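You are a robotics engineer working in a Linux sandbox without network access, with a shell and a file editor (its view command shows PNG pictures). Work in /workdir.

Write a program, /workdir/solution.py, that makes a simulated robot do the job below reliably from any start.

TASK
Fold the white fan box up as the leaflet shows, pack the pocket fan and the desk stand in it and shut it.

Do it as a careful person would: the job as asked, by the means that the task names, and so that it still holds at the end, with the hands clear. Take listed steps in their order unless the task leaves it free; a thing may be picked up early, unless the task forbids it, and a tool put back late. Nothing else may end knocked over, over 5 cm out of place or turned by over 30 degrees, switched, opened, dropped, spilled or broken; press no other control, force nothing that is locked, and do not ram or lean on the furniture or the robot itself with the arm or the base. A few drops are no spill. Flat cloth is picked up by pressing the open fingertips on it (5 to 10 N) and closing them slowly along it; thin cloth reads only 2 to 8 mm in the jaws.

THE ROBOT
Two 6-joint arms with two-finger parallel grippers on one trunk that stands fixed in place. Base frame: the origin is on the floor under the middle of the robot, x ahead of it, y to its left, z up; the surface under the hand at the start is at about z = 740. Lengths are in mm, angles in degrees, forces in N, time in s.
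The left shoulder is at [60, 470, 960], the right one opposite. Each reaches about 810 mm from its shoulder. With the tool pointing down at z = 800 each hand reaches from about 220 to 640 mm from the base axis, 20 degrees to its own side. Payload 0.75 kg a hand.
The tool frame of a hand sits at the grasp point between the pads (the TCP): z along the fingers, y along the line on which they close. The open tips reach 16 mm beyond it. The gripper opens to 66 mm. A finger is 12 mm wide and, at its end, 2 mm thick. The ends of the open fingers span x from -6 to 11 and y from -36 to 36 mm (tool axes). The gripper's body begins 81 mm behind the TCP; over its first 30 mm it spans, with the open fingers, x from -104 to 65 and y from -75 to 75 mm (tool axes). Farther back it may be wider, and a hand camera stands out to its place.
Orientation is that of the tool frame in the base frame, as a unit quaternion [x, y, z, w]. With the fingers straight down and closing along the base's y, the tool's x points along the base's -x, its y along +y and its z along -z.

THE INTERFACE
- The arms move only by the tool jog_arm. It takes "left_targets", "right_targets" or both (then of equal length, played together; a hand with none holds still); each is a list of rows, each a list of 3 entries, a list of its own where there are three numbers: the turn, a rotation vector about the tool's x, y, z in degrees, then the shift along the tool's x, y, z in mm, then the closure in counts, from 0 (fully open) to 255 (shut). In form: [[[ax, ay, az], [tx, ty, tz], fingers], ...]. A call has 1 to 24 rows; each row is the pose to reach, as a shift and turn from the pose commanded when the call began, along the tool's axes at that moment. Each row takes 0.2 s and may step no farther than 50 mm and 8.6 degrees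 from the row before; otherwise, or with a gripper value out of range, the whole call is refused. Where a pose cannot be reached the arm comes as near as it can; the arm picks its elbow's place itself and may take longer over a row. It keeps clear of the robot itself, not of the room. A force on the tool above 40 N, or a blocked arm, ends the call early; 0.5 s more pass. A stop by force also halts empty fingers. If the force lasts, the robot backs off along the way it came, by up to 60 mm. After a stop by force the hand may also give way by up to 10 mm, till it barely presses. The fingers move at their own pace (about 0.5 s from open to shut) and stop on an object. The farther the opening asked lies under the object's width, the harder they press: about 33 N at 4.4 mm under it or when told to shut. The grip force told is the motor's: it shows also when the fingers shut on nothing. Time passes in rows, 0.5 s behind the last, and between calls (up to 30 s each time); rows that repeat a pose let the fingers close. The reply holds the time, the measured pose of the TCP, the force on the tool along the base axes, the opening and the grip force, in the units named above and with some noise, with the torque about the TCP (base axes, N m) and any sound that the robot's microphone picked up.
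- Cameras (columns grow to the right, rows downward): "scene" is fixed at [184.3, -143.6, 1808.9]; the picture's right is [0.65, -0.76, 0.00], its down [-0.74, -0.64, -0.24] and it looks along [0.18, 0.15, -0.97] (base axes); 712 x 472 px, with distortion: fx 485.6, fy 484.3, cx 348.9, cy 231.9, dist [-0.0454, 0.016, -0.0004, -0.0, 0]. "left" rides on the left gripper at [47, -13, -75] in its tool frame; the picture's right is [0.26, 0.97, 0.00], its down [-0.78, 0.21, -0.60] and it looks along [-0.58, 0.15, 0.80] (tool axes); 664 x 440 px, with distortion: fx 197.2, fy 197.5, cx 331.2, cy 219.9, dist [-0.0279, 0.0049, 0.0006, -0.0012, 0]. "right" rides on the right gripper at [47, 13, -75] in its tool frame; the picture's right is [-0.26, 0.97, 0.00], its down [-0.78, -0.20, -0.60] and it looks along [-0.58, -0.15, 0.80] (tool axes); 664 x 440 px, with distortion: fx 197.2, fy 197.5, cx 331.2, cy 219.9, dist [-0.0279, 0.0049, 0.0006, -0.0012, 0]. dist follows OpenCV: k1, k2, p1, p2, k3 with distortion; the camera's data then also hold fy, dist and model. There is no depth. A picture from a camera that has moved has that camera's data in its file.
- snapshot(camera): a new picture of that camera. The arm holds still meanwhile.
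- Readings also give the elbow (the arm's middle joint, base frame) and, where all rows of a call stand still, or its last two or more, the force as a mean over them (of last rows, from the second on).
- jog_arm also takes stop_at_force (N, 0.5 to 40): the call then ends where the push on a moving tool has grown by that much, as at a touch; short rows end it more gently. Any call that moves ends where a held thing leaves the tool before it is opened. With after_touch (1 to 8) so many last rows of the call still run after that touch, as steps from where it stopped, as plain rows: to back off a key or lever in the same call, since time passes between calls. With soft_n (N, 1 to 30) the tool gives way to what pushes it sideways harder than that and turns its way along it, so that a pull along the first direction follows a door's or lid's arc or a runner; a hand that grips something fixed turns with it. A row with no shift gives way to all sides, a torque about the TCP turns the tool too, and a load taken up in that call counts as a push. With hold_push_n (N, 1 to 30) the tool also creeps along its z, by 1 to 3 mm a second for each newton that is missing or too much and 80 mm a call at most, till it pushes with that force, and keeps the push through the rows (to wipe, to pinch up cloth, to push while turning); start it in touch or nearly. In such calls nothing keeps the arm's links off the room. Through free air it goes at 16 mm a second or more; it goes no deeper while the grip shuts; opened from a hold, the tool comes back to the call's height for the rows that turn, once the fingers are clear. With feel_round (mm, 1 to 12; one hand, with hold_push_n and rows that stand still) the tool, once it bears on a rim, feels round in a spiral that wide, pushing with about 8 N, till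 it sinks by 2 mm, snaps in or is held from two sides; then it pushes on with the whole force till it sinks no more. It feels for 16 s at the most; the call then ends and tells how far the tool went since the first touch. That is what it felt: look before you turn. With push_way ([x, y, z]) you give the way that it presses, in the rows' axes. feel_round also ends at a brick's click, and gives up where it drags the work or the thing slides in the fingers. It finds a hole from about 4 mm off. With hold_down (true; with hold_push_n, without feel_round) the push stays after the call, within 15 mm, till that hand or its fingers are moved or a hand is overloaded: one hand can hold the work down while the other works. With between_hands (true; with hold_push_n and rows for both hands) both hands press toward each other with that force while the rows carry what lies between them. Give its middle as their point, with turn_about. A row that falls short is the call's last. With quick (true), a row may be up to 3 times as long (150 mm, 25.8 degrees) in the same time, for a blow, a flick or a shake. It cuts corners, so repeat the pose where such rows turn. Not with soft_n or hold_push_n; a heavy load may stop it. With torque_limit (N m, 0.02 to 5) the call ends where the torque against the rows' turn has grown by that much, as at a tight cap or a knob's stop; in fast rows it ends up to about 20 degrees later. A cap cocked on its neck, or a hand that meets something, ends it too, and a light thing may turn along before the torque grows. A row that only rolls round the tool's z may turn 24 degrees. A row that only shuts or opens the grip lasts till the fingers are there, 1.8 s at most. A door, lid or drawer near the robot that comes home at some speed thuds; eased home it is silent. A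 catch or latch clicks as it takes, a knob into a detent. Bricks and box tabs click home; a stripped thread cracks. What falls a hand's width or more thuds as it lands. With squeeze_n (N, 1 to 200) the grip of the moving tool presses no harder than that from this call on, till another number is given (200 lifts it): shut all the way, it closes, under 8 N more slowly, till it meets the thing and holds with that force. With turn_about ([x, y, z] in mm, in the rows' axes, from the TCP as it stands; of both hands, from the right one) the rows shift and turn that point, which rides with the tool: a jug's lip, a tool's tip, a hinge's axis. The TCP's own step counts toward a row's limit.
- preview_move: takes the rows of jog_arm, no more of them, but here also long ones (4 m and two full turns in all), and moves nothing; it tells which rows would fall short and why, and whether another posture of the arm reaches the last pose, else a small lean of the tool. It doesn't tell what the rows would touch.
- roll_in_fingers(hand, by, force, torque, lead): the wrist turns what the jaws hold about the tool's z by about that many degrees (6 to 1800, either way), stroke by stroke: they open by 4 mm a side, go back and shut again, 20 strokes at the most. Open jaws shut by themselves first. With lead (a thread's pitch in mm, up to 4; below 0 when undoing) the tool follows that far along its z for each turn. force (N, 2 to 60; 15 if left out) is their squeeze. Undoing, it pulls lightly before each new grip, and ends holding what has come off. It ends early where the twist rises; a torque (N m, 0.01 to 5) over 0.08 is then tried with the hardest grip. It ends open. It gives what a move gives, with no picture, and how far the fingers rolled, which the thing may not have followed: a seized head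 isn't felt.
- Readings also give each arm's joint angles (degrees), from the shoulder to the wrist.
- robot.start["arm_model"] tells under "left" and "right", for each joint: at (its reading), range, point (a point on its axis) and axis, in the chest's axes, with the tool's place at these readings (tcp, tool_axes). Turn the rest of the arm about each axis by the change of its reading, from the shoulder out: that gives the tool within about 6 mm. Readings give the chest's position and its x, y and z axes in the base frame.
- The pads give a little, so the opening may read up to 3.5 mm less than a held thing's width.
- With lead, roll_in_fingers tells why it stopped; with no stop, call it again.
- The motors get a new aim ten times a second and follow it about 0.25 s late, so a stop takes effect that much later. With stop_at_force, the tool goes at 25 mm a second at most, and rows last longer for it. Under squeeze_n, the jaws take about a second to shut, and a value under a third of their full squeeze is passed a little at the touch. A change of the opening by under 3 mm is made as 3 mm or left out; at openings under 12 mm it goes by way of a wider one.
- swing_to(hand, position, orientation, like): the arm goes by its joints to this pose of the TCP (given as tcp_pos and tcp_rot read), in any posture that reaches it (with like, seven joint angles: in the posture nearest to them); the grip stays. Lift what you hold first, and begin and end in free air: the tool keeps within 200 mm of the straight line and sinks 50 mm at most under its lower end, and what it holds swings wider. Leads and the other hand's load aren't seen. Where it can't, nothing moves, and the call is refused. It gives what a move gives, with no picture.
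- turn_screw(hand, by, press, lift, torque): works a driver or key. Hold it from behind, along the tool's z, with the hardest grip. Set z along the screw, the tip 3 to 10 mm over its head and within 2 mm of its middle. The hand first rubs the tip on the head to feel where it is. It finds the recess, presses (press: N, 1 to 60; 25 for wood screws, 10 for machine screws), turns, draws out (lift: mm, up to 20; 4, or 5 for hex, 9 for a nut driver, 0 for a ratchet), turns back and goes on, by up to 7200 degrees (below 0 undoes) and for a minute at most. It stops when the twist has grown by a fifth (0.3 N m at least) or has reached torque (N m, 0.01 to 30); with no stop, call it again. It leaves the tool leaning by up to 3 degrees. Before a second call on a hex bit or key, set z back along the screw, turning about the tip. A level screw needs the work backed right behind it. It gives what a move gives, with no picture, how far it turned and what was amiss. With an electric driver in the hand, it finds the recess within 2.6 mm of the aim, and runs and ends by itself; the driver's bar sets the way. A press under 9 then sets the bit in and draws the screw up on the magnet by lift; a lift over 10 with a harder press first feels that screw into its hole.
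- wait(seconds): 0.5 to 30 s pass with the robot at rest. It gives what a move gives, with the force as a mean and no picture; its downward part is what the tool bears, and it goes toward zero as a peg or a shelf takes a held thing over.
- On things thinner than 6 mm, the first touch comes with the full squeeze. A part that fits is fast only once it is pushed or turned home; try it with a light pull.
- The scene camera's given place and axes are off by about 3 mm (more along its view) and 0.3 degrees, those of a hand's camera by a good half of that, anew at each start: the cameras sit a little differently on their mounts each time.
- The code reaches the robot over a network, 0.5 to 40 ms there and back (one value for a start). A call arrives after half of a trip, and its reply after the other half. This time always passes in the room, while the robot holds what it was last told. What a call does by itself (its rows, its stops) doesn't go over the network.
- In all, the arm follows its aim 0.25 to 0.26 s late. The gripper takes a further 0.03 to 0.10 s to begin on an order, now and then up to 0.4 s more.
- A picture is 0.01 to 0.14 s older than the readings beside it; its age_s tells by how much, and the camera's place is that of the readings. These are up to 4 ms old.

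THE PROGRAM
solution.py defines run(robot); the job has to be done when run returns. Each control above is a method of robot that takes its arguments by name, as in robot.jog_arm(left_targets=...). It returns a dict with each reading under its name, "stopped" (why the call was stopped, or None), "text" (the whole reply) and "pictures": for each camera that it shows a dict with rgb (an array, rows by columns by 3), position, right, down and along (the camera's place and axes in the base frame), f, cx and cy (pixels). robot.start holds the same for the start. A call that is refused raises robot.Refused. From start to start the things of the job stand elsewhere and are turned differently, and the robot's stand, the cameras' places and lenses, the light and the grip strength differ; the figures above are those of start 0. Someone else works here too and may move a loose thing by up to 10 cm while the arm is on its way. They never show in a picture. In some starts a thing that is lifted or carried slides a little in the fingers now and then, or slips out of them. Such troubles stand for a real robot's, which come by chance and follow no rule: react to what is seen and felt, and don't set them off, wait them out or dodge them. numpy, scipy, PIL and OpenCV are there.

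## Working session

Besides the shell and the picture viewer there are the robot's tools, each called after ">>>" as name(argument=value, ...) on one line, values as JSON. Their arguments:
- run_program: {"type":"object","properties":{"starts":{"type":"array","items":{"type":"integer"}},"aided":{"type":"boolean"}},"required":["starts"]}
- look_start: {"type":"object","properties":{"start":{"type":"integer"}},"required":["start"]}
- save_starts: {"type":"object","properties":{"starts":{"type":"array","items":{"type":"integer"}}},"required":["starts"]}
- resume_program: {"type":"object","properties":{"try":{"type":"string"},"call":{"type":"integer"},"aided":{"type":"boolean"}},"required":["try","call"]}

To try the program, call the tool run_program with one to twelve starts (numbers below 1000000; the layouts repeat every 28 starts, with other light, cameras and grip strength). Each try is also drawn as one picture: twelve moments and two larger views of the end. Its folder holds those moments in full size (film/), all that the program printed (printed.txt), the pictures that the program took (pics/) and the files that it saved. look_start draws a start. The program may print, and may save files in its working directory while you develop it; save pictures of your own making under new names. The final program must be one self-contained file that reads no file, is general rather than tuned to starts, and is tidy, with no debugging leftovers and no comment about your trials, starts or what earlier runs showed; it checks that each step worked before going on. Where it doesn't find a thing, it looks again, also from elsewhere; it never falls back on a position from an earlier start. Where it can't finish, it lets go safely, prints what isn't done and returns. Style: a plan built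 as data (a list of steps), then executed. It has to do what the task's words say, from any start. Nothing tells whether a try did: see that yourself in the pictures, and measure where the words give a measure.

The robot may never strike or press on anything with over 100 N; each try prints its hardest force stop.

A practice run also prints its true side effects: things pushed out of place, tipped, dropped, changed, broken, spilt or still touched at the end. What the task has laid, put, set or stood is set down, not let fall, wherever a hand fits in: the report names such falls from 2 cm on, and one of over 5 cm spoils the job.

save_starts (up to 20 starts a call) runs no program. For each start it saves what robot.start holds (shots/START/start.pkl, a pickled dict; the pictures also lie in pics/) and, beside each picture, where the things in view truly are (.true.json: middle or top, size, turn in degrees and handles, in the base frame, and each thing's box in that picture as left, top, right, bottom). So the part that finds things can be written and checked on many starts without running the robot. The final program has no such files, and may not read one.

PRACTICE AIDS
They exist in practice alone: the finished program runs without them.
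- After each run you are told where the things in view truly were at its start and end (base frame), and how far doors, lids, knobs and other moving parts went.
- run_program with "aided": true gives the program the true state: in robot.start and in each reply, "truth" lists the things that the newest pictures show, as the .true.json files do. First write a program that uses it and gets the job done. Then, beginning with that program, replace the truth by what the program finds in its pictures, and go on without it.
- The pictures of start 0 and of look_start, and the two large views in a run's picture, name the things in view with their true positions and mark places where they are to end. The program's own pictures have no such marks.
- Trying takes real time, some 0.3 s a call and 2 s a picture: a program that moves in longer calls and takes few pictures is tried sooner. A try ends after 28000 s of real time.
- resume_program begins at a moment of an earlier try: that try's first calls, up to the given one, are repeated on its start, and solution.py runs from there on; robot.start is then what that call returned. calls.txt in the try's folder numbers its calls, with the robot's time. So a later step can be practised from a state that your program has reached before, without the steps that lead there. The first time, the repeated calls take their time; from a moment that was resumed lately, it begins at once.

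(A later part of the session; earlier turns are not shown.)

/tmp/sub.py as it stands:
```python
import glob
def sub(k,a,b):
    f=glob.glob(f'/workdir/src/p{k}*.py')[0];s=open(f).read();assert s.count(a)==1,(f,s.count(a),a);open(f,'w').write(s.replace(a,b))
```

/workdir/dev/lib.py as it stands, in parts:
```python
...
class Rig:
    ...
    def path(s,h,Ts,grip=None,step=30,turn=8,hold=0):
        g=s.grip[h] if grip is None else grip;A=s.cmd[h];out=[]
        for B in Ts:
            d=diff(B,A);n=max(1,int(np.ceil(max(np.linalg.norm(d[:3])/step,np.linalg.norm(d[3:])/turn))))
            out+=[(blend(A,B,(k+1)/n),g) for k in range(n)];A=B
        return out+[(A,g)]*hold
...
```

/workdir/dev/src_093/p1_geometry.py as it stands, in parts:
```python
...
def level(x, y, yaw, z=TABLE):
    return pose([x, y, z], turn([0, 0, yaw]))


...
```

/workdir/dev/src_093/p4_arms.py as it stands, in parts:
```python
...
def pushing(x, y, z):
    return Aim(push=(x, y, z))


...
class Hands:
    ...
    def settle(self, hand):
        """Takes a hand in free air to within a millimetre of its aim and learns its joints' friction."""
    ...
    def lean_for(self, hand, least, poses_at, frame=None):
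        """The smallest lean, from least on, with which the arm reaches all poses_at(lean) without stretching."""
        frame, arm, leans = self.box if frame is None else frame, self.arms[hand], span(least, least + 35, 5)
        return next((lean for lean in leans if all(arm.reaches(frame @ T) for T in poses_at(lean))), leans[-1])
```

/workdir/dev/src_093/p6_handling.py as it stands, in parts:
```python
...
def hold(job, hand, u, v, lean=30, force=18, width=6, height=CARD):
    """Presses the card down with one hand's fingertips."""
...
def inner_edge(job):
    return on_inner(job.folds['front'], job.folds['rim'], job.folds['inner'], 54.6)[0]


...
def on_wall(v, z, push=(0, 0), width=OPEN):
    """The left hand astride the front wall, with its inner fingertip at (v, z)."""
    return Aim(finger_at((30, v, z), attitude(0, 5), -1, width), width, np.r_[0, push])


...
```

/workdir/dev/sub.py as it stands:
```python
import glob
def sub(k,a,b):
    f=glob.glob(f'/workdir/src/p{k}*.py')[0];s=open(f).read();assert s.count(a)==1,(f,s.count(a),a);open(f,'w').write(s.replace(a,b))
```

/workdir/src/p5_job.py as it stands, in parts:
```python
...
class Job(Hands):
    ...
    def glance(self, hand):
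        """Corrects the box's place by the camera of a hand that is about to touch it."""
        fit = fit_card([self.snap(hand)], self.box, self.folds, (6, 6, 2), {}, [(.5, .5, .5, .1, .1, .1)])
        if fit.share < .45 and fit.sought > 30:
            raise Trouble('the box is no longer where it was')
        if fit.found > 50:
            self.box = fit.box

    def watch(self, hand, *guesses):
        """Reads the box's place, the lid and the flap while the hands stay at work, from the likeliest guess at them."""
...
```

```bash
cd /workdir; dev/s 093 | grep '##' | cut -c1-200; W=200 dev/w 093_start4 282 349 | grep -v "glance\|hold:"
```

```text
## 093_start10 FAIL 0@0 1@39 2@56 3@123 4@176 5@206 6@224 7@243 8@261 9@276 10@291 11@329 12@352 13@374 14@419 15@454 16@502 17@540 18@566
## 093_start14 DONE 0@0 1@39 2@57 3@108 4@161 5@190 6@209 7@227 8@245 9@260 10@275 11@326 12@349 13@371 14@413 15@448 16@496 17@531 18@556 19@577 20@598
## 093_start2 FAIL 0@0 1@39 2@56 3@124 4@178 5@208 6@226 7@246 8@264 9@279 10@294 11@332 12@355 13@377 14@420 15@455 16@504 17@543 18@569 19@590 20@611
## 093_start4 FAIL 0@0 1@39 2@43 3@94 4@148 5@179 6@197 7@217 8@236 9@251 10@266 11@304 12@327 13@349
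## 093_start6 FAIL 0@0 1@39 2@58 3@113 4@168 5@199 6@218 7@238 8@256 9@271 10@286 11@324 12@347 13@369 14@441 15@491 16@538 17@577 18@602
## 093_start7 DONE 0@0 1@39 2@43 3@141 4@194 5@225 6@243 7@263 8@281 9@296 10@311 11@348 12@371 13@419 14@462 15@497 16@545 17@580 18@606 19@626 20@647
## runs/093_start4
282 pinch_up:124 l:-28.8,150.9,11.7 e1.2,4.7,1.6 w44 p0,0,0 F3,-3,-4 |410,32,-7 inner=5 rim=4
283 pinch_up:127 l:-29.1,144.3,70.4 e0.9,0.7,0.4 w66 p0,0,0 F7,-5,-2 |410,33,-7
284 survey:83 l:-0.0,110.2,167.9 e-0.0,0.2,-2.1 w66 p0,0,0 F-6,3,-1 |410,33,-7
286 survey  404.1,29.7,-6.6 d 0.7,0.5,0.0 n400 s0.81 err -5.9,-3.3,0.4 rim=-0/4 inner*=9/5 Fbe=97/93
287 bend_over:154 l:33.6,152.6,99.6 e0.2,-0.5,-1.4 w66 p0,0,0 F-7,3,-0 |410,33,-7
289 bend_over:156 l:32.7,154.6,25.9 e-0.7,1.5,-0.6 w66 p0,0,0 F1,-0,3 |410,33,-7
290 bend_over:157 l:32.9,154.9,7.1 e-0.5,1.8,-1.5 w66 p0,0,0 F1,1,4 |410,33,-7
291 bend_over:158 l:43.1,126.4,39.9 e9.7,18.2,-0.4 w66 p-0,-6,0 F-11,14,4 |412,30,-8 inner=16 rim=16 front=8
292 bend_over:159 l:45.2,105.0,47.8 e11.8,12.1,3.7 w66 p-0,-6,0 F-6,11,5 |412,30,-8 inner=21 rim=32 front=10
293 bend_over:160 l:45.0,99.4,49.3 e11.6,6.6,5.3 w66 p-0,-12,0 F-3,9,5 |412,30,-8 rim=40 front=8
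294 bend_over:160 l:40.8,90.6,50.3 e7.4,-2.3,6.3 w66 p-0,-15,0 F-6,12,4 |412,30,-8 rim=44 front=14
295 bend_over:162 l:40.7,90.2,50.5 e7.3,-2.6,6.4 w66 p-0,-14,0 F-1,8,4 |412,30,-8
296 bend_over:163 |412,30,-8
297 bend_over:162 l:40.6,89.7,50.3 e7.2,-3.1,6.3 w66 p-0,-13,0 F2,5,4 |412,30,-8 rim=46
298 bend_over:163 |412,30,-8 inner=19
299 bend_over:165 l:34.0,144.9,87.4 e0.6,0.1,-0.3 w66 p0,0,0 F1,-0,-5 |412,30,-8 inner=8 rim=23 front=1
300 fold_panel:185 r:-29.6,-7.1,110.0 e1.2,-0.2,-0.0 w6 p0,0,0 F0,1,-5 |412,30,-8
301 survey:83 l:0.3,110.8,168.0 e0.3,0.8,-2.0 w66 p0,0,0 F-5,3,0 r:0.4,-110.0,169.4 e0.4,-0.0,-0.6 w66 p0,0,0 F6,7,-2 |412,30,-8
304 survey  406.1,28.7,-8.5 d 2.5,-0.8,-1.8 n573 s0.84 err -5.9,-1.3,-0.5 rim=-0/23 inner*=31/8
304 == 11 fold the front wall up
309 raise_front:266 l:31.6,152.2,124.0 e-1.5,-0.7,-1.2 w66 p0,0,0 F-6,1,2 |412,31,-8
311 raise_front:268 l:34.9,106.3,23.2 e1.8,5.6,-2.0 w66 p0,0,0 F-6,5,3 |413,31,-8 inner=11 rim=30 front=4
312 raise_front:269 l:35.9,95.0,29.7 e2.8,-3.2,3.0 w66 p-0,-10,5 F-5,7,-1 |413,31,-8 rim=35 front=9
313 raise_front:269 l:35.9,91.7,38.3 e2.9,-4.5,2.9 w66 p-1,-9,3 F5,2,-8 |413,31,-8 rim=33 front=17
314 raise_front:269 l:33.6,92.1,41.6 e0.5,-0.9,-2.1 w66 p-2,-7,0 F3,2,-9 |413,31,-8 front=19
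315 raise_front:269 l:32.9,89.7,47.8 e-0.2,2.3,-5.7 w66 p-2,-7,-1 F3,2,-9 |413,31,-8 inner=10 rim=30 front=25
316 raise_front:269 l:33.0,82.0,58.2 e-0.0,3.4,-5.4 w66 p-2,-7,-1 F-0,5,-6 |413,31,-8 front=37
317 raise_front:269 l:32.7,69.4,69.3 e-0.3,1.5,-2.3 w66 p-2,-7,-1 F0,5,-6 |413,31,-8 front=52
318 raise_front:269 l:32.9,56.8,75.9 e-0.2,1.1,-1.4 w66 p-2,-7,-2 F-8,9,3 |413,31,-8 front=65
319 raise_front:269 l:32.7,43.2,78.8 e-0.4,0.5,-1.5 w66 p-2,-6,-3 F-8,8,4 |413,31,-8 front=78 Nfe=88
320 raise_front:269 l:32.6,33.1,79.0 e-0.5,0.5,-1.8 w66 p-2,-5,-3 F-7,7,4 |413,31,-8 front=88
321 raise_front:269 l:32.5,29.9,78.9 e-0.6,1.7,-1.6 w66 p-1,-4,-3 F-9,10,5 |413,31,-8 front=90 Nfe=91
322 raise_front:270 l:33.2,104.9,130.4 e0.1,-0.8,0.2 w66 p0,0,0 F0,-0,-6 |413,31,-8 rim=24 front=44 Nfe=86
323 raise_front:272 r:-30.8,-8.0,109.5 e0.6,0.7,-0.5 w6 p0,0,0 F-0,1,-6 |413,31,-8
324 survey:83 l:1.2,109.1,171.8 e1.1,-0.9,1.8 w66 p0,0,0 F8,-4,-3 r:0.4,-110.6,170.9 e0.4,-0.6,0.9 w66 p0,0,0 F4,7,-1 |413,31,-8
327 survey  406.9,29.1,-8.5 d -0.5,1.3,-0.2 n641 s0.82 err -6.1,-1.9,-0.5 front*=46/44 rim=-0/24 inner=29/8
327 == 12 crease the inner wall
332 lay_inner_over:291 l:33.4,171.0,123.7 e-0.0,-0.2,-1.6 w66 p0,0,0 F-8,4,-1 |413,31,-8
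334 lay_inner_over:293 l:32.5,171.5,83.9 e-0.9,0.4,0.1 w66 p0,0,0 F0,-1,3 |413,31,-8
335 lay_inner_over:294 l:33.2,151.3,83.9 e-0.2,-0.2,0.5 w65 p0,-1,0 F-10,6,3 |413,31,-8 rim=27
336 lay_inner_over:294 l:32.9,122.6,93.6 e-0.5,-0.7,-0.8 w65 p0,-2,-0 F-9,6,0 |413,31,-8 rim=29 front=59
337 lay_inner_over:294 l:33.1,97.1,95.2 e-0.4,-1.5,-0.6 w65 p0,-3,-1 F-9,6,1 |413,31,-8 front=72
338 lay_inner_over:294 l:33.6,76.1,89.5 e0.2,-0.2,-0.4 w65 p0,-2,-2 F-7,7,2 |413,31,-8 inner=12 rim=34 front=84 Nfe=89
339 lay_inner_over:294 l:32.8,66.8,82.2 e-0.6,-1.1,-0.9 w65 p0,-2,-4 F-7,7,4 |413,31,-8 inner=14 rim=38 front=90
340 lay_inner_over:294 l:32.9,58.1,65.6 e-0.5,-0.5,-0.7 w66 p0,0,-5 F-5,3,6 |413,31,-8 inner=19 rim=60 Nfe=93
341 lay_inner_over:294 l:32.8,57.7,56.5 e-0.7,-0.3,-2.2 w66 p1,1,-5 F1,-2,8 |413,31,-8 rim=74
342 lay_inner_over:294 l:32.9,58.9,49.5 e-0.6,-0.0,-1.6 w66 p1,3,-4 F2,-3,7 |413,31,-8 rim=86 Ns=89
343 crease_inner:301 |413,31,-8 rim=90 front=88 Nfe=90
344 crease_inner:302 l:33.1,171.1,124.9 e-0.3,-0.1,-0.4 w66 p0,0,0 F2,-1,-4 |413,31,-8 inner=8 rim=50 front=49 Ns=87 Nfe=86
345 crease_inner:304 r:-28.6,-7.6,110.3 e1.4,0.5,0.3 w5 p0,0,0 F0,0,-6 |413,32,-8
346 survey:83 l:-0.2,110.3,168.0 e-0.2,0.3,-2.0 w66 p0,0,0 F-7,3,-0 r:0.0,-111.1,171.6 e0.0,-1.1,1.6 w66 p0,0,0 F6,7,-2 |413,32,-8
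349 survey  407.0,30.4,-8.5 d 0.3,0.4,-0.2 n599 s0.79 err -6.0,-1.6,-0.5 front*=52/49 rim=-0/50 inner*=60/8
349 == 13 roll the inner wall over till its tabs click
```

```bash
cd /workdir; for s in "4 266 286" "6 286 324" "2 294 332" "7 311 348"; do set -- $s; W=170 dev/w 093_start$1 $2 $3 | grep -v "glance\|hold:\|survey:83" | grep -E "##|inner|rim|front|pinch_up:1[12]|!!"; done
```

```text
## runs/093_start4
266 survey  403.0,30.3,-6.6 d 0.2,-0.1,-0.3 n576 s0.84 err -6.0,-1.7,0.4 inner=-4/0 Ns*=87/87
266 == 10 lift the inner wall
273 pinch_up:111 l:-31.3,150.6,22.0 e-1.3,2.1,-1.6 w66 p0,0,0 F2,-0,4 |409,32,-7
274 pinch_up:112 l:-31.4,151.0,6.9 e-1.3,2.5,-1.7 w66 p0,0,0 F2,-1,4 |409,32,-7
275 pinch_up:113 l:-30.1,148.1,8.9 e-0.0,-0.4,0.3 w66 p0,0,0 F-4,2,-0 |409,32,-7
276 pinch_up:114 l:-29.5,147.2,1.6 e0.5,-1.3,0.2 w66 p0,0,-6 F-1,1,12 |409,32,-7
277 pinch_up:115 l:-29.4,147.2,1.5 e0.6,-1.3,0.1 w57 p-0,-3,-6 F-8,7,12 |409,33,-7
278 pinch_up:119 l:-29.3,147.2,1.3 e0.7,0.1,-0.3 w57 p0,0,-20 F-2,3,28 |409,33,-7
279 pinch_up:121 l:-29.2,147.2,1.3 e0.8,0.1,-0.2 w57 p0,0,-20 F-4,5,26 |409,33,-7
280 pinch_up:122 l:-29.0,143.5,16.1 e1.0,0.2,-1.0 w54 p-0,-2,-20 F-3,6,25 |409,33,-7 inner=17 rim=16
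281 pinch_up:123 |409,33,-7
282 pinch_up:124 l:-28.8,150.9,11.7 e1.2,4.7,1.6 w44 p0,0,0 F3,-3,-4 |410,32,-7 inner=5 rim=4
283 pinch_up:127 l:-29.1,144.3,70.4 e0.9,0.7,0.4 w66 p0,0,0 F7,-5,-2 |410,33,-7
286 survey  404.1,29.7,-6.6 d 0.7,0.5,0.0 n400 s0.81 err -5.9,-3.3,0.4 rim=-0/4 inner*=9/5 Fbe=97/93
## runs/093_start6
286 survey  402.4,31.6,-6.3 d 1.4,0.9,0.0 n640 s0.93 err -2.6,-1.4,-0.3 inner=-3/0 Ns*=86/86
286 == 10 lift the inner wall
293 pinch_up:111 l:-31.0,148.4,23.1 e-1.0,-0.1,-0.4 w66 p0,0,0 F2,0,2 |405,33,-6
294 pinch_up:112 l:-31.4,148.0,8.2 e-1.3,-0.5,-0.4 w66 p0,0,0 F1,-2,2 |405,33,-6
295 pinch_up:113 l:-31.5,149.0,6.7 e-1.4,0.5,-1.8 w66 p0,0,0 F-4,4,3 |405,33,-6
296 pinch_up:113 l:-28.9,147.3,10.5 e1.2,-1.2,1.9 w66 p0,0,0 F-0,-1,-6 |405,33,-6
297 pinch_up:113 l:-29.5,147.2,8.4 e0.6,-1.3,-0.1 w66 p0,0,0 F1,-1,2 |405,33,-6
298 pinch_up:114 l:-31.1,148.1,0.6 e-1.1,-0.4,-0.8 w66 p0,0,-6 F3,-2,14 |405,33,-6
299 pinch_up:115 l:-31.2,148.4,0.6 e-1.1,-0.1,-0.8 w55 p-0,-3,-6 F-2,3,12 |405,33,-6
300 pinch_up:119 l:-31.1,148.3,0.5 e-1.1,-0.0,-1.1 w55 p0,0,-20 F1,1,25 |405,33,-6
301 pinch_up:121 l:-31.1,148.4,0.4 e-1.1,0.0,-1.2 w55 p0,0,-20 F-1,2,26 |405,33,-6
302 pinch_up:122 l:-31.0,143.6,15.0 e-1.0,-1.1,-1.5 w54 p-0,-2,-20 F-5,7,24 |405,33,-6 inner=22 rim=12
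303 pinch_up:123 |405,33,-6
304 pinch_up:124 l:-29.8,147.8,11.6 e0.2,0.4,1.7 w43 p0,0,0 F8,-7,-5 |405,33,-6 inner=8 rim=1
305 pinch_up:127 l:-29.3,145.8,72.3 e0.7,-0.1,2.3 w66 p0,0,0 F8,-5,-4 |405,33,-6
308 survey  402.9,31.0,-6.2 d 0.8,0.6,0.1 n439 s0.88 err -2.1,-2.0,-0.2 inner*=9/8
313 bend_over:158 l:44.1,126.9,40.6 e10.7,18.7,0.3 w66 p-0,-6,0 F-10,15,4 |408,30,-8 inner=20 rim=12 front=7
314 bend_over:159 l:43.9,102.3,48.4 e10.5,9.5,4.4 w66 p-0,-6,0 F-8,13,5 |408,30,-8 inner=30 rim=27 front=10
315 bend_over:160 l:43.5,97.7,48.9 e10.1,4.9,4.8 w66 p-0,-11,0 F-1,8,2 |408,30,-8 rim=31
316 bend_over:160 l:41.5,93.4,49.4 e8.1,0.6,5.4 w66 p-0,-13,0 F-7,12,3 |408,30,-8 front=14
317 bend_over:163 |408,30,-8 rim=33
319 bend_over:165 l:35.4,146.1,88.7 e2.0,1.3,1.0 w66 p0,0,0 F-0,0,-5 |408,30,-8 inner=14 rim=15 front=0
324 survey  405.2,28.8,-8.2 d 3.6,-1.9,-1.8 n655 s0.94 err -2.8,-1.2,-0.2 rim=-0/15 inner*=28/14
324 == 11 fold the front wall up
## runs/093_start2
294 survey  402.5,31.2,-6.3 d 1.3,4.2,0.4 n600 s0.86 err -0.5,2.2,-0.3 inner=-4/0 Ns*=87/87
294 == 10 lift the inner wall
301 pinch_up:111 l:-31.7,149.0,22.8 e-1.7,0.5,-0.8 w66 p0,0,0 F1,-2,3 |403,29,-6
302 pinch_up:112 l:-32.1,148.8,7.4 e-2.0,0.3,-1.2 w66 p0,0,0 F0,-1,3 |403,29,-6
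303 pinch_up:113 l:-28.9,148.4,9.0 e1.2,-0.1,0.4 w66 p0,0,0 F-3,2,-2 |403,29,-6
304 pinch_up:113 l:-30.0,148.4,8.4 e0.0,-0.2,-0.2 w66 p0,0,0 F7,-6,-3 |403,29,-6
305 pinch_up:114 l:-30.5,148.9,-0.1 e-0.5,0.4,-1.5 w66 p0,0,-6 F1,0,11 |403,29,-6
306 pinch_up:115 l:-31.0,147.1,-0.1 e-1.0,-1.4,-1.4 w56 p-0,-3,-6 F-1,1,10 |403,29,-6
307 pinch_up:119 l:-31.1,148.2,-0.1 e-1.1,1.1,-1.7 w53 p0,0,-20 F-3,3,26 |403,29,-6
308 pinch_up:121 l:-31.0,148.1,-0.2 e-1.0,1.0,-1.8 w53 p0,0,-20 F-2,3,27 |403,29,-6
309 pinch_up:122 l:-30.8,143.8,15.1 e-0.8,0.4,-1.6 w52 p-0,-2,-20 F-6,7,25 |403,29,-6 rim=10 inner=23
310 pinch_up:123 |403,29,-6
311 pinch_up:124 l:-30.6,150.9,9.7 e-0.6,4.8,-0.3 w45 p0,0,0 F5,-3,-2 |403,29,-6 rim=3 inner=16
312 pinch_up:127 l:-29.2,143.7,69.7 e0.8,-0.6,-0.3 w66 p0,0,0 F7,-5,-3 |403,29,-6 rim=1 inner=9
315 survey  402.1,31.5,-6.3 d -1.2,1.4,-0.1 n424 s0.78 err -0.9,2.5,-0.3 inner*=9/9
320 bend_over:158 l:41.7,126.4,39.3 e8.3,18.2,-1.0 w66 p-0,-6,0 F-11,15,4 |405,25,-8 rim=11 front=5 inner=22
321 bend_over:159 l:41.2,102.5,46.8 e7.8,9.7,2.8 w66 p-0,-6,0 F-6,11,3 |406,24,-9 rim=13 front=9 inner=43
322 bend_over:160 l:40.8,95.9,48.6 e7.4,3.0,4.5 w66 p-0,-11,0 F0,6,4 |406,24,-9 inner=50
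323 bend_over:160 l:40.8,93.9,49.1 e7.3,1.0,5.0 w66 p-0,-12,0 F-6,11,3 |406,24,-9 inner=52
325 bend_over:163 |406,24,-9 inner=54
327 bend_over:165 l:32.6,146.7,86.8 e-0.8,1.9,-0.9 w66 p0,0,0 F1,0,-4 |406,24,-9 rim=1 front=0 inner=29
332 survey  404.8,26.1,-8.9 d 2.8,-4.4,-2.6 n629 s0.87 err -1.2,1.1,0.1 inner*=28/29
332 == 11 fold the front wall up
## runs/093_start7
311 survey  401.6,31.3,-6.6 d 0.5,1.7,0.1 n593 s0.90 err 0.6,-2.7,-0.6 inner=-5/0 Ns*=87/87
311 == 10 lift the inner wall
318 pinch_up:111 l:-31.0,149.0,22.6 e-1.0,0.5,-1.0 w66 p0,0,0 F-0,-1,2 |402,35,-6
319 pinch_up:112 l:-30.6,148.7,7.5 e-0.6,0.2,-1.1 w66 p0,0,0 F0,0,3 |402,35,-6
320 pinch_up:113 l:-30.6,148.5,8.6 e-0.5,-0.0,-0.0 w66 p0,0,0 F-3,2,0 |402,35,-6
321 pinch_up:114 l:-30.5,148.8,0.8 e-0.5,0.3,-0.5 w66 p0,0,-6 F-5,2,12 |402,35,-6
322 pinch_up:115 l:-30.6,147.4,0.8 e-0.6,-1.1,-0.6 w55 p-0,-3,-6 F-6,5,11 |402,35,-6
323 pinch_up:119 l:-30.4,147.8,0.8 e-0.4,0.4,-0.9 w54 p0,0,-20 F-4,3,28 |402,35,-6
324 pinch_up:121 l:-30.4,147.7,0.7 e-0.4,0.3,-0.9 w54 p0,0,-20 F-5,3,27 |402,35,-6
325 pinch_up:122 l:-29.8,143.3,16.1 e0.2,-0.5,-0.4 w53 p-0,-2,-20 F-2,3,24 |402,35,-6 rim=11 inner=23
326 pinch_up:123 |402,35,-6
327 pinch_up:124 l:-29.9,150.3,10.2 e0.2,3.8,0.3 w46 p0,0,0 F4,-2,-4 |402,35,-6 rim=3 inner=16
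328 pinch_up:127 l:-29.3,145.4,71.6 e0.7,0.3,1.6 w66 p0,0,0 F7,-6,-2 |402,35,-6 rim=1 inner=9
331 survey  402.4,31.2,-6.5 d 0.2,0.6,0.1 n400 s0.88 err 0.4,-3.8,-0.5 inner*=10/9
336 bend_over:158 l:42.3,127.3,40.0 e8.9,19.1,-0.2 w66 p-0,-6,0 F-11,15,4 |404,33,-8 front=6 rim=12 inner=21
337 bend_over:159 l:43.5,103.5,47.4 e10.1,10.7,3.4 w66 p-0,-6,0 F-7,11,4 |404,32,-8 front=10 rim=15 inner=41
338 bend_over:160 l:41.9,97.5,49.0 e8.5,4.6,5.0 w66 p-0,-11,0 F-7,12,3 |404,32,-8 front=13 inner=46
340 bend_over:162 l:41.4,93.5,50.0 e7.9,0.6,5.9 w66 p-0,-15,0 F-5,11,2 |404,32,-8 inner=50
342 bend_over:163 |404,32,-8 inner=52
343 bend_over:165 l:34.5,146.1,87.2 e1.1,1.3,-0.4 w66 p0,0,0 F1,-1,-6 |404,33,-8 front=0 rim=1 inner=26
348 survey  405.0,29.5,-8.4 d 2.4,-1.4,-2.0 n613 s0.92 err -0.0,-3.5,-0.4 inner*=27/26
348 == 11 fold the front wall up
```

```bash
cd /workdir; for s in "6 324 441" "2 332 420"; do set -- $s; W=200 dev/w 093_start$1 $2 $3 | grep -v "glance\|hold:\|survey:83" | grep -E "##|inner=|rim=|front=|!!|==" | sed -E 's/ r:[^|]*//; s/ F[-0-9,]+ / /; s/ [NF](fe|be|s)\*?=[0-9\/]+//g; s/\|[-0-9, ]+//'; done
```

```text
## runs/093_start6
324 survey  405.2,28.8,-8.2 d 3.6,-1.9,-1.8 n655 s0.94 err -2.8,-1.2,-0.2 rim=-0/15 inner*=28/14
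324 == 11 fold the front wall up
331 raise_front:268 l:35.0,107.4,24.9 e1.9,6.7,-0.4 w66 p0,0,0 inner=19 rim=22 front=6
332 raise_front:269 l:35.8,96.6,29.3 e2.7,-1.7,2.6 w66 p0,-10,5 inner=20 rim=25 front=10
333 raise_front:269 l:35.5,92.5,39.9 e2.4,-3.7,4.5 w66 p-1,-9,3 inner=18 rim=23 front=20
334 raise_front:269 l:33.6,92.2,42.9 e0.5,-0.8,-0.8 w66 p-2,-8,-0 front=22
335 raise_front:269 l:32.6,89.4,48.8 e-0.5,1.9,-4.6 w66 p-2,-7,-2 inner=16 rim=21 front=28
336 raise_front:269 l:32.4,80.9,59.9 e-0.7,2.3,-3.6 w66 p-2,-7,-2 front=40
337 raise_front:269 l:32.4,70.0,69.0 e-0.7,2.1,-2.6 w66 p-1,-7,-3 front=53
338 raise_front:269 l:32.4,56.5,76.3 e-0.6,0.8,-1.0 w66 p-1,-7,-3 front=67
339 raise_front:269 l:33.2,44.0,78.1 e0.1,1.4,-2.2 w66 p-1,-6,-4 front=79
340 raise_front:269 l:33.0,34.6,78.6 e-0.1,2.0,-2.1 w66 p-1,-5,-4 front=88
341 raise_front:269 l:33.4,31.2,78.5 e0.3,3.1,-1.9 w66 p-1,-5,-4 front=90
342 raise_front:270 l:33.7,106.3,131.5 e0.6,0.6,1.3 w66 p0,0,0 inner=14 rim=16 front=44
347 survey  405.9,29.6,-8.1 d -0.1,0.6,0.0 n692 s0.89 err -3.1,-2.4,-0.1 front*=45/44 rim=-0/16 inner=28/14
347 == 12 crease the inner wall
355 lay_inner_over:294 l:34.0,153.4,85.4 e0.6,-0.4,3.2 w65 p0,-1,0 inner=17 rim=20
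356 lay_inner_over:294 l:34.2,123.7,95.3 e0.7,-0.4,0.8 w66 p-0,-2,-1 front=61
357 lay_inner_over:294 l:33.7,99.3,95.8 e0.3,-0.1,-0.3 w66 p-0,-3,-2 rim=22 front=74
358 lay_inner_over:294 l:33.5,76.0,89.6 e0.0,-0.8,-0.8 w66 p-0,-3,-4 inner=19 front=88
359 lay_inner_over:294 l:33.0,70.5,82.5 e-0.4,2.0,-1.3 w66 p-0,-2,-5 inner=22 rim=27 front=90
360 lay_inner_over:294 l:33.0,60.5,65.0 e-0.4,1.9,-1.3 w66 p-0,-1,-6 inner=30 rim=50
361 lay_inner_over:294 l:32.3,60.0,55.9 e-1.1,2.0,-2.7 w66 p-0,-1,-6 rim=64
362 lay_inner_over:294 l:32.7,59.0,50.9 e-0.8,0.1,-0.2 w66 p0,0,-5 rim=70
363 crease_inner:301 rim=72
364 crease_inner:302 l:33.5,173.7,126.0 e-0.0,-0.3,0.7 w66 p0,0,0 inner=15 rim=39 front=51
369 survey  406.1,30.2,-8.2 d 0.0,1.4,-0.0 n702 s0.90 err -2.9,-1.8,-0.2 front*=53/51 rim=-0/39 inner*=56/15
369 == 13 roll the inner wall over till its tabs click
378 lay_inner_over:294 l:34.4,104.5,88.9 e1.0,-1.0,0.3 w66 p-0,-1,-1 rim=43 front=61
379 lay_inner_over:294 l:34.3,84.6,83.9 e0.9,1.1,-0.7 w66 p-0,-1,-2 inner=17 rim=49 front=71
380 lay_inner_over:294 l:34.5,66.5,72.7 e1.0,0.9,-1.6 w66 p-1,-1,-4 inner=20 rim=58 front=80
381 lay_inner_over:294 l:34.0,63.1,64.6 e0.5,2.2,-1.1 w66 p-1,-1,-5 inner=23 rim=66
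382 lay_inner_over:294 l:33.9,58.8,55.2 e0.5,0.7,-1.3 w66 p-1,-0,-5 inner=25 rim=74 front=84
383 lay_inner_over:294 l:33.9,58.8,50.5 e0.5,-0.6,1.4 w66 p-1,1,-5 inner=28 rim=77
384 lay_inner_over:294 l:34.0,59.5,44.6 e0.5,-2.6,2.5 w66 p-1,2,-5 inner=32 rim=81
385 roll_front:318 l:32.6,54.2,32.3 e-0.8,0.8,-1.4 w45 p-0,3,-5 F-9,6,6inner=36 rim=96 front=88
386 roll_front:318 l:32.4,54.5,28.7 e-1.1,-2.2,0.9 w39 p0,4,-5 F4,-6,8inner=42
387 roll_front:318 l:32.1,62.1,21.0 e-1.4,2.9,-3.1 w35 p1,9,-8 F5,-10,9inner=62
390 roll_front:318 l:29.1,61.1,19.2 e-4.4,-4.5,2.1 w22 p2,21,-5 F9,-22,2inner=64
391 roll_front:323 l:28.9,61.5,19.2 e-4.6,-4.2,2.1 w22 p2,21,-5 inner=67 rim=94
392 !! trouble roll_front:327 the inner wall is not pinched against the front wall
393 let_go:44 l:30.3,60.6,23.6 e1.4,-0.8,4.4 w37 p0,0,0 F7,-5,1inner=56 rim=86
394 let_go:44 l:20.4,57.6,99.3 e-0.3,-2.2,0.6 w37 p0,0,0 F-0,-1,-5inner=38 rim=55 front=52
410 lay_inner_over:294 l:34.1,87.3,69.2 e0.6,1.5,-1.2 w64 p0,-0,-2 rim=60 front=56
411 lay_inner_over:294 l:33.9,73.1,59.7 e0.4,2.7,-1.8 w64 p-0,-0,-3 inner=42 rim=66 front=67
412 lay_inner_over:294 l:34.1,63.8,49.0 e0.7,2.8,-0.0 w64 p-0,0,-3 inner=46 rim=70 front=76
413 lay_inner_over:294 l:34.4,61.9,43.0 e0.9,-0.1,2.2 w66 p-0,1,-4 inner=54 rim=67 front=80
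414 lay_inner_over:294 l:34.7,62.4,40.0 e1.2,-2.3,6.9 w66 p-1,2,-4 inner=64 rim=62
415 lay_inner_over:294 l:34.7,62.6,39.1 e1.3,-7.6,11.0 w66 p-1,4,-6 inner=66 front=81
416 roll_front:318 l:33.3,55.8,30.3 e-0.1,2.3,-3.4 w45 p-0,3,-5 F-7,6,4inner=68 rim=70 front=86
417 roll_front:318 l:32.3,56.2,25.7 e-1.1,-0.5,-2.0 w40 p0,4,-4 F5,-8,4inner=70 rim=77 front=87
418 roll_front:318 l:31.7,63.3,18.4 e-1.7,4.1,-5.6 w34 p0,8,-6 F5,-9,7inner=75 rim=88 front=89
422 roll_front:323 l:29.2,67.0,18.2 e-4.3,1.4,1.2 w10 p2,19,-2 inner=109 rim=69
423 roll_front:325 l:29.3,67.6,18.3 e0.1,0.6,0.1 w9 p0,0,0 F9,-9,-7rim=71
429 press_tabs_home:348 l:28.2,61.0,18.0 e1.0,4.9,-0.2 w9 p0,0,-8 F6,-4,1inner=105 rim=75
430 press_tabs_home:348 l:28.4,61.0,17.4 e1.2,4.9,-0.8 w9 p0,0,-16 F3,-1,5inner=99 rim=82 front=90
432 press_tabs_home:353 l:27.2,60.7,18.4 e-0.0,4.6,0.1 w30 p0,0,0 inner=90 rim=90
434 press_tabs_home:355 l:55.7,60.8,58.3 e0.7,0.0,2.4 w0 p0,0,0 inner=88 rim=91
435 press_tabs_home:357 l:54.9,61.4,54.7 e-0.1,0.6,-1.2 w0 p0,0,-12 F-5,4,18inner=85 rim=94
441 == 14 fold the far wing in
## runs/093_start2
332 == 11 fold the front wall up
339 raise_front:268 l:37.8,109.0,24.3 e4.7,8.3,-1.0 w66 p0,0,0 rim=5 front=4 inner=39
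340 raise_front:269 l:37.6,99.1,29.0 e4.5,0.9,2.4 w66 p-0,-10,5 rim=6 front=8 inner=42
341 raise_front:269 l:37.6,96.1,37.8 e4.6,-0.1,2.4 w66 p-1,-10,3 front=16 inner=40
342 raise_front:269 l:37.1,94.1,44.0 e4.0,1.1,0.3 w66 p-3,-10,1 front=22 inner=36
343 raise_front:269 l:34.1,91.8,48.7 e1.0,4.3,-4.7 w66 p-4,-10,-1 front=27
344 raise_front:269 l:34.1,83.4,60.1 e1.1,4.7,-3.4 w66 p-4,-11,-2 front=39
345 raise_front:269 l:33.8,68.8,72.4 e0.8,0.9,0.8 w66 p-5,-11,-2 front=56
346 raise_front:269 l:33.3,56.4,78.3 e0.3,0.7,1.0 w66 p-5,-11,-4 rim=5 front=68 inner=34
347 raise_front:269 l:28.8,42.4,75.5 e-4.2,-0.3,-4.8 w66 p-5,-9,-6 rim=3 front=83 inner=29
348 raise_front:269 l:29.5,34.6,75.9 e-3.5,2.0,-4.9 w66 p-4,-8,-5 front=90
350 raise_front:270 l:31.9,105.3,129.0 e-1.2,-0.4,-1.2 w66 p0,0,0 front=45
355 == 12 crease the inner wall
363 lay_inner_over:294 l:33.4,153.2,84.9 e-0.1,0.6,2.3 w66 p0,-1,0 inner=35
364 lay_inner_over:294 l:33.0,122.3,94.1 e-0.4,-0.5,-0.3 w66 p0,-2,-1 rim=5 front=60 inner=38
365 lay_inner_over:294 l:33.3,98.1,94.9 e-0.1,0.0,-0.7 w66 p0,-3,-2 front=74
366 lay_inner_over:294 l:32.9,75.2,89.1 e-0.5,-0.6,-0.4 w66 p0,-3,-3 rim=6 front=86 inner=43
367 lay_inner_over:294 l:32.9,65.9,82.4 e-0.6,-1.8,-0.2 w66 p0,-3,-4 rim=9 front=90 inner=49
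368 lay_inner_over:294 l:33.2,58.4,64.4 e-0.2,-0.2,-1.9 w66 p1,-0,-6 rim=12 inner=73
369 lay_inner_over:294 l:33.0,60.6,53.3 e-0.5,2.6,-5.3 w66 p1,1,-6 inner=92
370 lay_inner_over:294 l:33.0,60.7,48.7 e-0.5,1.8,-2.3 w66 p1,1,-4 inner=98
371 crease_inner:301 inner=99
372 crease_inner:302 l:32.7,174.3,124.7 e-0.8,2.0,-0.6 w66 p0,0,0 rim=2 front=51 inner=56
377 == 13 roll the inner wall over till its tabs click
386 lay_inner_over:294 l:33.1,105.6,87.1 e-0.3,1.0,-0.9 w66 p1,-1,-1 front=62 inner=63
387 lay_inner_over:294 l:33.2,83.3,81.9 e-0.3,0.6,-1.8 w66 p1,-2,-2 rim=3 front=74 inner=70
388 lay_inner_over:294 l:33.4,66.4,71.5 e-0.0,1.2,-1.8 w66 p1,-2,-3 front=84 inner=77
389 lay_inner_over:294 l:33.8,59.9,64.9 e0.4,-0.9,0.3 w66 p1,-1,-4 rim=5 front=89 inner=81
390 lay_inner_over:294 l:33.8,60.0,53.5 e0.3,1.9,-3.1 w66 p1,0,-5 rim=8 inner=96
391 lay_inner_over:294 l:33.8,60.8,48.6 e0.3,1.4,-0.4 w66 p1,1,-4 inner=102
392 lay_inner_over:294 l:33.8,62.9,42.7 e0.4,0.8,0.7 w66 p0,1,-3 inner=110
393 roll_front:318 l:32.1,57.2,30.1 e-1.3,3.8,-3.6 w45 p0,3,-5 F-8,5,5rim=9 inner=128
394 roll_front:318 l:31.9,55.8,26.5 e-1.6,-0.9,-1.2 w39 p0,3,-4 F3,-4,7front=90 inner=132
395 roll_front:318 l:31.7,57.9,22.0 e-1.7,-1.3,-2.0 w35 p1,8,-6 F5,-9,7rim=19
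396 roll_front:318 l:31.6,61.9,18.0 e-1.8,0.7,-3.1 w31 p1,13,-7 F2,-8,10rim=32 inner=129
397 roll_front:318 l:31.5,63.9,16.3 e-1.9,0.4,-2.3 w27 p2,17,-5 F6,-13,7rim=39
398 roll_front:318 l:31.3,65.7,14.9 e-2.1,0.1,-2.2 w23 p2,19,-3 F10,-17,-2rim=46 inner=126
399 roll_front:323 l:28.9,65.9,14.1 e-4.6,0.3,-3.0 w8 p2,19,-3 rim=58 inner=122
404 press_tabs_home:344rim=60 inner=120
408 press_tabs_home:348 l:26.4,62.5,12.9 e-1.2,1.9,-1.2 w9 p0,0,-21 F3,-1,14rim=67 inner=113
409 press_tabs_home:348 l:26.4,62.5,11.3 e-1.2,1.9,-2.8 w9 p0,0,-25 F4,-3,15rim=80 inner=100
411 press_tabs_home:353 l:26.3,62.6,12.0 e-1.3,2.1,-2.1 w30 p0,0,0 rim=82 inner=97
412 press_tabs_home:354 l:55.4,62.6,70.0 e0.4,1.8,0.0 w0 p0,0,0 rim=86 inner=94
413 press_tabs_home:355 l:56.1,61.6,57.3 e1.2,0.8,1.4 w0 p0,0,0 rim=87 inner=92
414 press_tabs_home:357 l:55.5,62.1,54.7 e0.5,1.3,-1.2 w0 p0,0,-12 F3,-2,17rim=91 inner=90
415 press_tabs_home:357 l:55.4,61.9,54.5 e0.5,1.1,-1.4 w0 p0,0,-20 F-6,4,24rim=93 inner=87
420 == 14 fold the far wing in
```

```bash
cd /workdir
python3 - <<'E'
import sys;sys.path.insert(0,'dev')
from sub import sub
sub(6,"Pinch = namedtuple('Pinch', 'along lean slant roll')","Pinch = namedtuple('Pinch', 'along lean slant roll opening', defaults=[OPEN])")
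sub(6,"Pinch(30, 0, 2.5, 30), Bend(-30, 5, 10, 90, 6, 1, 16, 4), (-30, -12, 38), 35)","Pinch(30, 0, 2.6, 44, 60), Bend(-30, 5, 10, 90, 6, 1, 16, 4), (-30, -45, 38), 35)")
sub(6,"(along, lean, _, roll) = crease.hand","(along, lean, _, roll, opening) = crease.hand")
sub(6,"""    x = crease.length + 6 - OPEN
    at = partial(at, lean=job.lean_for(hand, lean, lambda lean: (at(slant, x, 95, OPEN, lean), at(-roll, x, 0, 50, lean)),
                                       job.box @ level(*crease.place, z=0)))
    go(Aim(at(slant, x, 95, OPEN), OPEN))
    job.glance(hand)
    go(at(slant, x, 25, OPEN))
    go(at(slant, x, 10, OPEN), step=8)
    job.settle(hand)
    go(at(slant, x, CARD, OPEN), pushing(0, 0, -6), step=3)
""","""    x = crease.length + 6 - opening
    at = partial(at, lean=job.lean_for(hand, lean, lambda lean: (at(slant, x, 95, OPEN, lean), at(-roll, x, 0, 50, lean)),
                                       job.box @ level(*crease.place, z=0)))
    go(Aim(at(slant, x, 95, OPEN), OPEN))
    job.glance(hand)
    go(Aim(at(slant, x, 25, opening), opening))
    go(at(slant, x, 10, opening), step=8)
    job.settle(hand)
    go(at(slant, x, CARD, opening), pushing(0, 0, -6), step=3)
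""")
sub(6,"""    hold(job, 'right', *CREASES['inner'].holder)
    v, z = inner_edge(job)""","""    hold(job, 'right', *BASE_HOLDER)
    v, z = inner_edge(job)""")
sub(6,"""    hold(job, 'right', *CREASES['inner'].holder)
    outside""","""    hold(job, 'right', *BASE_HOLDER)
    outside""")
sub(6,"""        hold(job, 'right', *CREASES['inner'].holder)
        job.go(left=[on_wall(25, 100)])""","""        hold(job, 'right', *BASE_HOLDER)
        job.go(left=[on_wall(25, 100)])""")
sub(6,"RIM_V, RIM_Z = 60.8, 55.9","RIM_V, RIM_Z, BASE_HOLDER = 60.8, 55.9, (-30, -12, 38)")
# lid
sub(6,"""    job.watch('left', {'lid': 75, 'flap': 98}, {'lid': 75, 'flap': 65})
    if job.folds['flap'] < 82:""","""    job.watch('left', {'lid': 89, 'flap': 90}, {'lid': 75, 'flap': 98}, {'lid': 75, 'flap': 65})
    if job.folds['back'] + job.folds['lid'] < 170 and job.folds['flap'] < 82:""")
sub(7,"""        return [pushing(0, 0, 0)] + [Aim(width=min(job.arms[hand].width + 15, OPEN))] * 3
""","""        return [pushing(0, 0, 0)] + [Aim(width=OPEN)] * 5
""")
E
dev/go "resume='093_start4 093_start6',first=10,last=13"
```

```text
093_start4 266
093_start6 286
```

>>> resume_program(try="093_start4", call=266, aided=true)

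```text
start 4: the program ran to its end; ended at 604 s after 136 calls; force stops 0; side effects: none; picture: runs/094_start4/film.png
truly, at the start (base frame, mm): white fan box middle [406.0, 70.0, 741.0], turned 172.0 degrees; pocket fan middle [342.0, 328.0, 751.0], turned 158.0 degrees; white fan box inside top [406.0, 68.0, 743.0], turned 172.0 degrees; desk stand middle [384.0, -337.0, 748.0], turned 35.0 degrees; white fan box lid middle [383.0, -105.0, 741.0], turned to -0.0 degrees (shut 90.0, open 0.0); white fan box lid flap middle [373.0, -185.0, 741.0], turned to -0.0 degrees (shut 90.0, open 0.0); white fan box inner wall middle [426.0, 219.0, 741.0], turned to -0.0 degrees (shut 90.0, open 0.0); white fan box right lid wing middle [243.0, -89.0, 741.0], turned to 0.0 degrees (shut 90.0, open 0.0); white fan box back wall middle [395.0, -20.0, 741.0], turned to -0.0 degrees (shut 90.0, open 0.0); white fan box wall top middle [422.0, 190.0, 741.0], turned to -0.0 degrees (shut 90.0, open 0.0); white fan box right back ear middle [243.0, 1.0, 741.0], turned to 0.0 degrees (shut 90.0, open 0.0); white fan box front wall middle [418.0, 160.0, 741.0], turned to -0.0 degrees (shut 90.0, open 0.0); white fan box left lid wing middle [523.0, -126.0, 741.0], turned to 0.0 degrees (shut 90.0, open 0.0); white fan box left front ear middle [570.0, 139.0, 741.0], turned to -0.0 degrees (shut 90.0, open 0.0); white fan box right side middle [255.0, 90.0, 741.0], turned to 0.0 degrees (shut 90.0, open 0.0); white fan box left back ear middle [546.0, -39.0, 741.0], turned to 0.0 degrees (shut 90.0, open 0.0)
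truly, at the end (base frame, mm): white fan box middle [399.0, 38.0, 742.0], turned 172.0 degrees; pocket fan middle [342.0, 328.0, 751.0], turned 158.0 degrees; white fan box inside top [399.0, 37.0, 743.0], turned 172.0 degrees; desk stand middle [384.0, -337.0, 748.0], turned 35.0 degrees; white fan box wall top middle [408.0, 99.0, 794.0], turned to 92.0 degrees (shut 90.0, open 0.0); white fan box front wall middle [408.0, 102.0, 768.0], turned to 89.5 degrees (shut 90.0, open 0.0); white fan box inner wall middle [407.0, 95.0, 768.0], turned to 87.3 degrees (shut 90.0, open 0.0); white fan box back wall middle [386.0, -51.0, 742.0], turned to -0.0 degrees (shut 90.0, open 0.0); white fan box left back ear middle [487.0, -35.0, 768.0], turned to 93.0 degrees (shut 90.0, open 0.0); white fan box lid middle [373.0, -136.0, 742.0], turned to 0.0 degrees (shut 90.0, open 0.0); white fan box right back ear middle [291.0, -16.0, 768.0], turned to 73.3 degrees (shut 90.0, open 0.0); white fan box left side middle [524.0, 20.0, 768.0], turned to 89.5 degrees (shut 90.0, open 0.0); white fan box lid flap middle [361.0, -216.0, 742.0], turned to 0.0 degrees (shut 90.0, open 0.0); white fan box right side middle [274.0, 57.0, 768.0], turned to 89.5 degrees (shut 90.0, open 0.0); white fan box left lid wing middle [513.0, -160.0, 742.0], turned to 0.0 degrees (shut 90.0, open 0.0); white fan box right lid wing middle [233.0, -118.0, 742.0], turned to 0.1 degrees (shut 90.0, open 0.0)
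truly, parts that move: white fan box lid turns from 90 (shut) to 0 (open) degrees: -0 at the start, -0.1 to 0.1 on the way, 0 at the end; white fan box lid flap turns from 90 (shut) to 0 (open) degrees: -0 at the start, -0 to 0.1 on the way, 0 at the end; white fan box inner wall turns from 90 (shut) to 0 (open) degrees: -0 at the start, -0 to 122.8 on the way, 87.3 at the end; white fan box right lid wing turns from 90 (shut) to 0 (open) degrees: 0 at the start, 0 to 0.1 on the way, 0.1 at the end; white fan box back wall turns from 90 (shut) to 0 (open) degrees: -0 at the start, -0 to 0.4 on the way, -0 at the end; white fan box wall top turns from 90 (shut) to 0 (open) degrees: -0 at the start, -0.4 to 92 on the way, 92 at the end; white fan box right back ear turns from 90 (shut) to 0 (open) degrees: 0 at the start, -25.1 to 158.6 on the way, 73.3 at the end; white fan box front wall turns from 90 (shut) to 0 (open) degrees: -0 at the start, -0.1 to 90.6 on the way, 89.5 at the end
```

>>> resume_program(try="093_start6", call=286, aided=true)

```text
start 6: the program ran to its end; ended at 727 s after 205 calls; force stops 2, the hardest at 45 N; side effects: none; picture: runs/095_start6/film.png
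truly, at the start (base frame, mm): white fan box middle [390.0, 84.0, 741.0], turned -176.0 degrees; pocket fan middle [424.0, 479.0, 751.0], turned 21.0 degrees; white fan box inside top [390.0, 82.0, 743.0], turned -176.0 degrees; desk stand middle [328.0, -264.0, 748.0], turned -4.0 degrees; white fan box inner wall middle [381.0, 233.0, 741.0], turned to -0.0 degrees (shut 90.0, open 0.0); white fan box wall top middle [382.0, 204.0, 741.0], turned to -0.0 degrees (shut 90.0, open 0.0); white fan box front wall middle [384.0, 174.0, 741.0], turned to -0.0 degrees (shut 90.0, open 0.0); white fan box right lid wing middle [260.0, -104.0, 741.0], turned to 0.0 degrees (shut 90.0, open 0.0); white fan box right front ear middle [232.0, 164.0, 741.0], turned to -0.0 degrees (shut 90.0, open 0.0); white fan box right back ear middle [243.0, -16.0, 741.0], turned to 0.0 degrees (shut 90.0, open 0.0); white fan box left front ear middle [537.0, 183.0, 741.0], turned to -0.0 degrees (shut 90.0, open 0.0); white fan box lid middle [401.0, -92.0, 741.0], turned to -0.0 degrees (shut 90.0, open 0.0); white fan box back wall middle [396.0, -7.0, 741.0], turned to -0.0 degrees (shut 90.0, open 0.0); white fan box right side middle [237.0, 74.0, 741.0], turned to 0.0 degrees (shut 90.0, open 0.0); white fan box lid flap middle [406.0, -173.0, 741.0], turned to -0.0 degrees (shut 90.0, open 0.0); white fan box left side middle [543.0, 93.0, 741.0], turned to 0.0 degrees (shut 90.0, open 0.0)
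truly, at the end (base frame, mm): white fan box middle [407.0, 9.0, 742.0], turned 170.0 degrees; pocket fan middle [424.0, 479.0, 751.0], turned 21.0 degrees; white fan box inside top [407.0, 7.0, 743.0], turned 170.0 degrees; desk stand middle [334.0, -389.0, 748.0], turned -4.0 degrees; white fan box lid flap middle [363.0, -245.0, 742.0], turned to 0.0 degrees (shut 90.0, open 0.0); white fan box lid middle [377.0, -165.0, 741.0], turned to 0.0 degrees (shut 90.0, open 0.0); white fan box right lid wing middle [237.0, -143.0, 742.0], turned to 0.1 degrees (shut 90.0, open 0.0); white fan box wall top middle [424.0, 105.0, 787.0], turned to 27.8 degrees (shut 90.0, open 0.0); white fan box left lid wing middle [516.0, -192.0, 742.0], turned to 0.1 degrees (shut 90.0, open 0.0); white fan box right front ear middle [320.0, 87.0, 770.0], turned to 87.3 degrees (shut 90.0, open 0.0); white fan box inner wall middle [420.0, 83.0, 803.0], turned to 70.8 degrees (shut 90.0, open 0.0); white fan box front wall middle [421.0, 88.0, 763.0], turned to 52.0 degrees (shut 90.0, open 0.0); white fan box back wall middle [392.0, -81.0, 742.0], turned to -0.0 degrees (shut 90.0, open 0.0); white fan box right back ear middle [296.0, -42.0, 770.0], turned to 72.1 degrees (shut 90.0, open 0.0); white fan box right side middle [281.0, 31.0, 768.0], turned to 85.7 degrees (shut 90.0, open 0.0); white fan box left back ear middle [494.0, -67.0, 769.0], turned to 91.5 degrees (shut 90.0, open 0.0)
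truly, parts that move: white fan box inner wall turns from 90 (shut) to 0 (open) degrees: -0 at the start, -0 to 123.3 on the way, 70.8 at the end; white fan box wall top turns from 90 (shut) to 0 (open) degrees: -0 at the start, -0.2 to 59.7 on the way, 27.8 at the end; white fan box front wall turns from 90 (shut) to 0 (open) degrees: -0 at the start, -0.1 to 90.7 on the way, 52 at the end; white fan box right lid wing turns from 90 (shut) to 0 (open) degrees: 0 at the start, 0 to 0.1 on the way, 0.1 at the end; white fan box right front ear turns from 90 (shut) to 0 (open) degrees: -0 at the start, -21.9 to 153 on the way, 87.3 at the end; white fan box right back ear turns from 90 (shut) to 0 (open) degrees: 0 at the start, -21.9 to 158.2 on the way, 72.1 at the end; white fan box left front ear turns from 90 (shut) to 0 (open) degrees: -0 at the start, -28.3 to 153.9 on the way, 88.4 at the end; white fan box lid turns from 90 (shut) to 0 (open) degrees: -0 at the start, -0.1 to 0.1 on the way, 0 at the end
```

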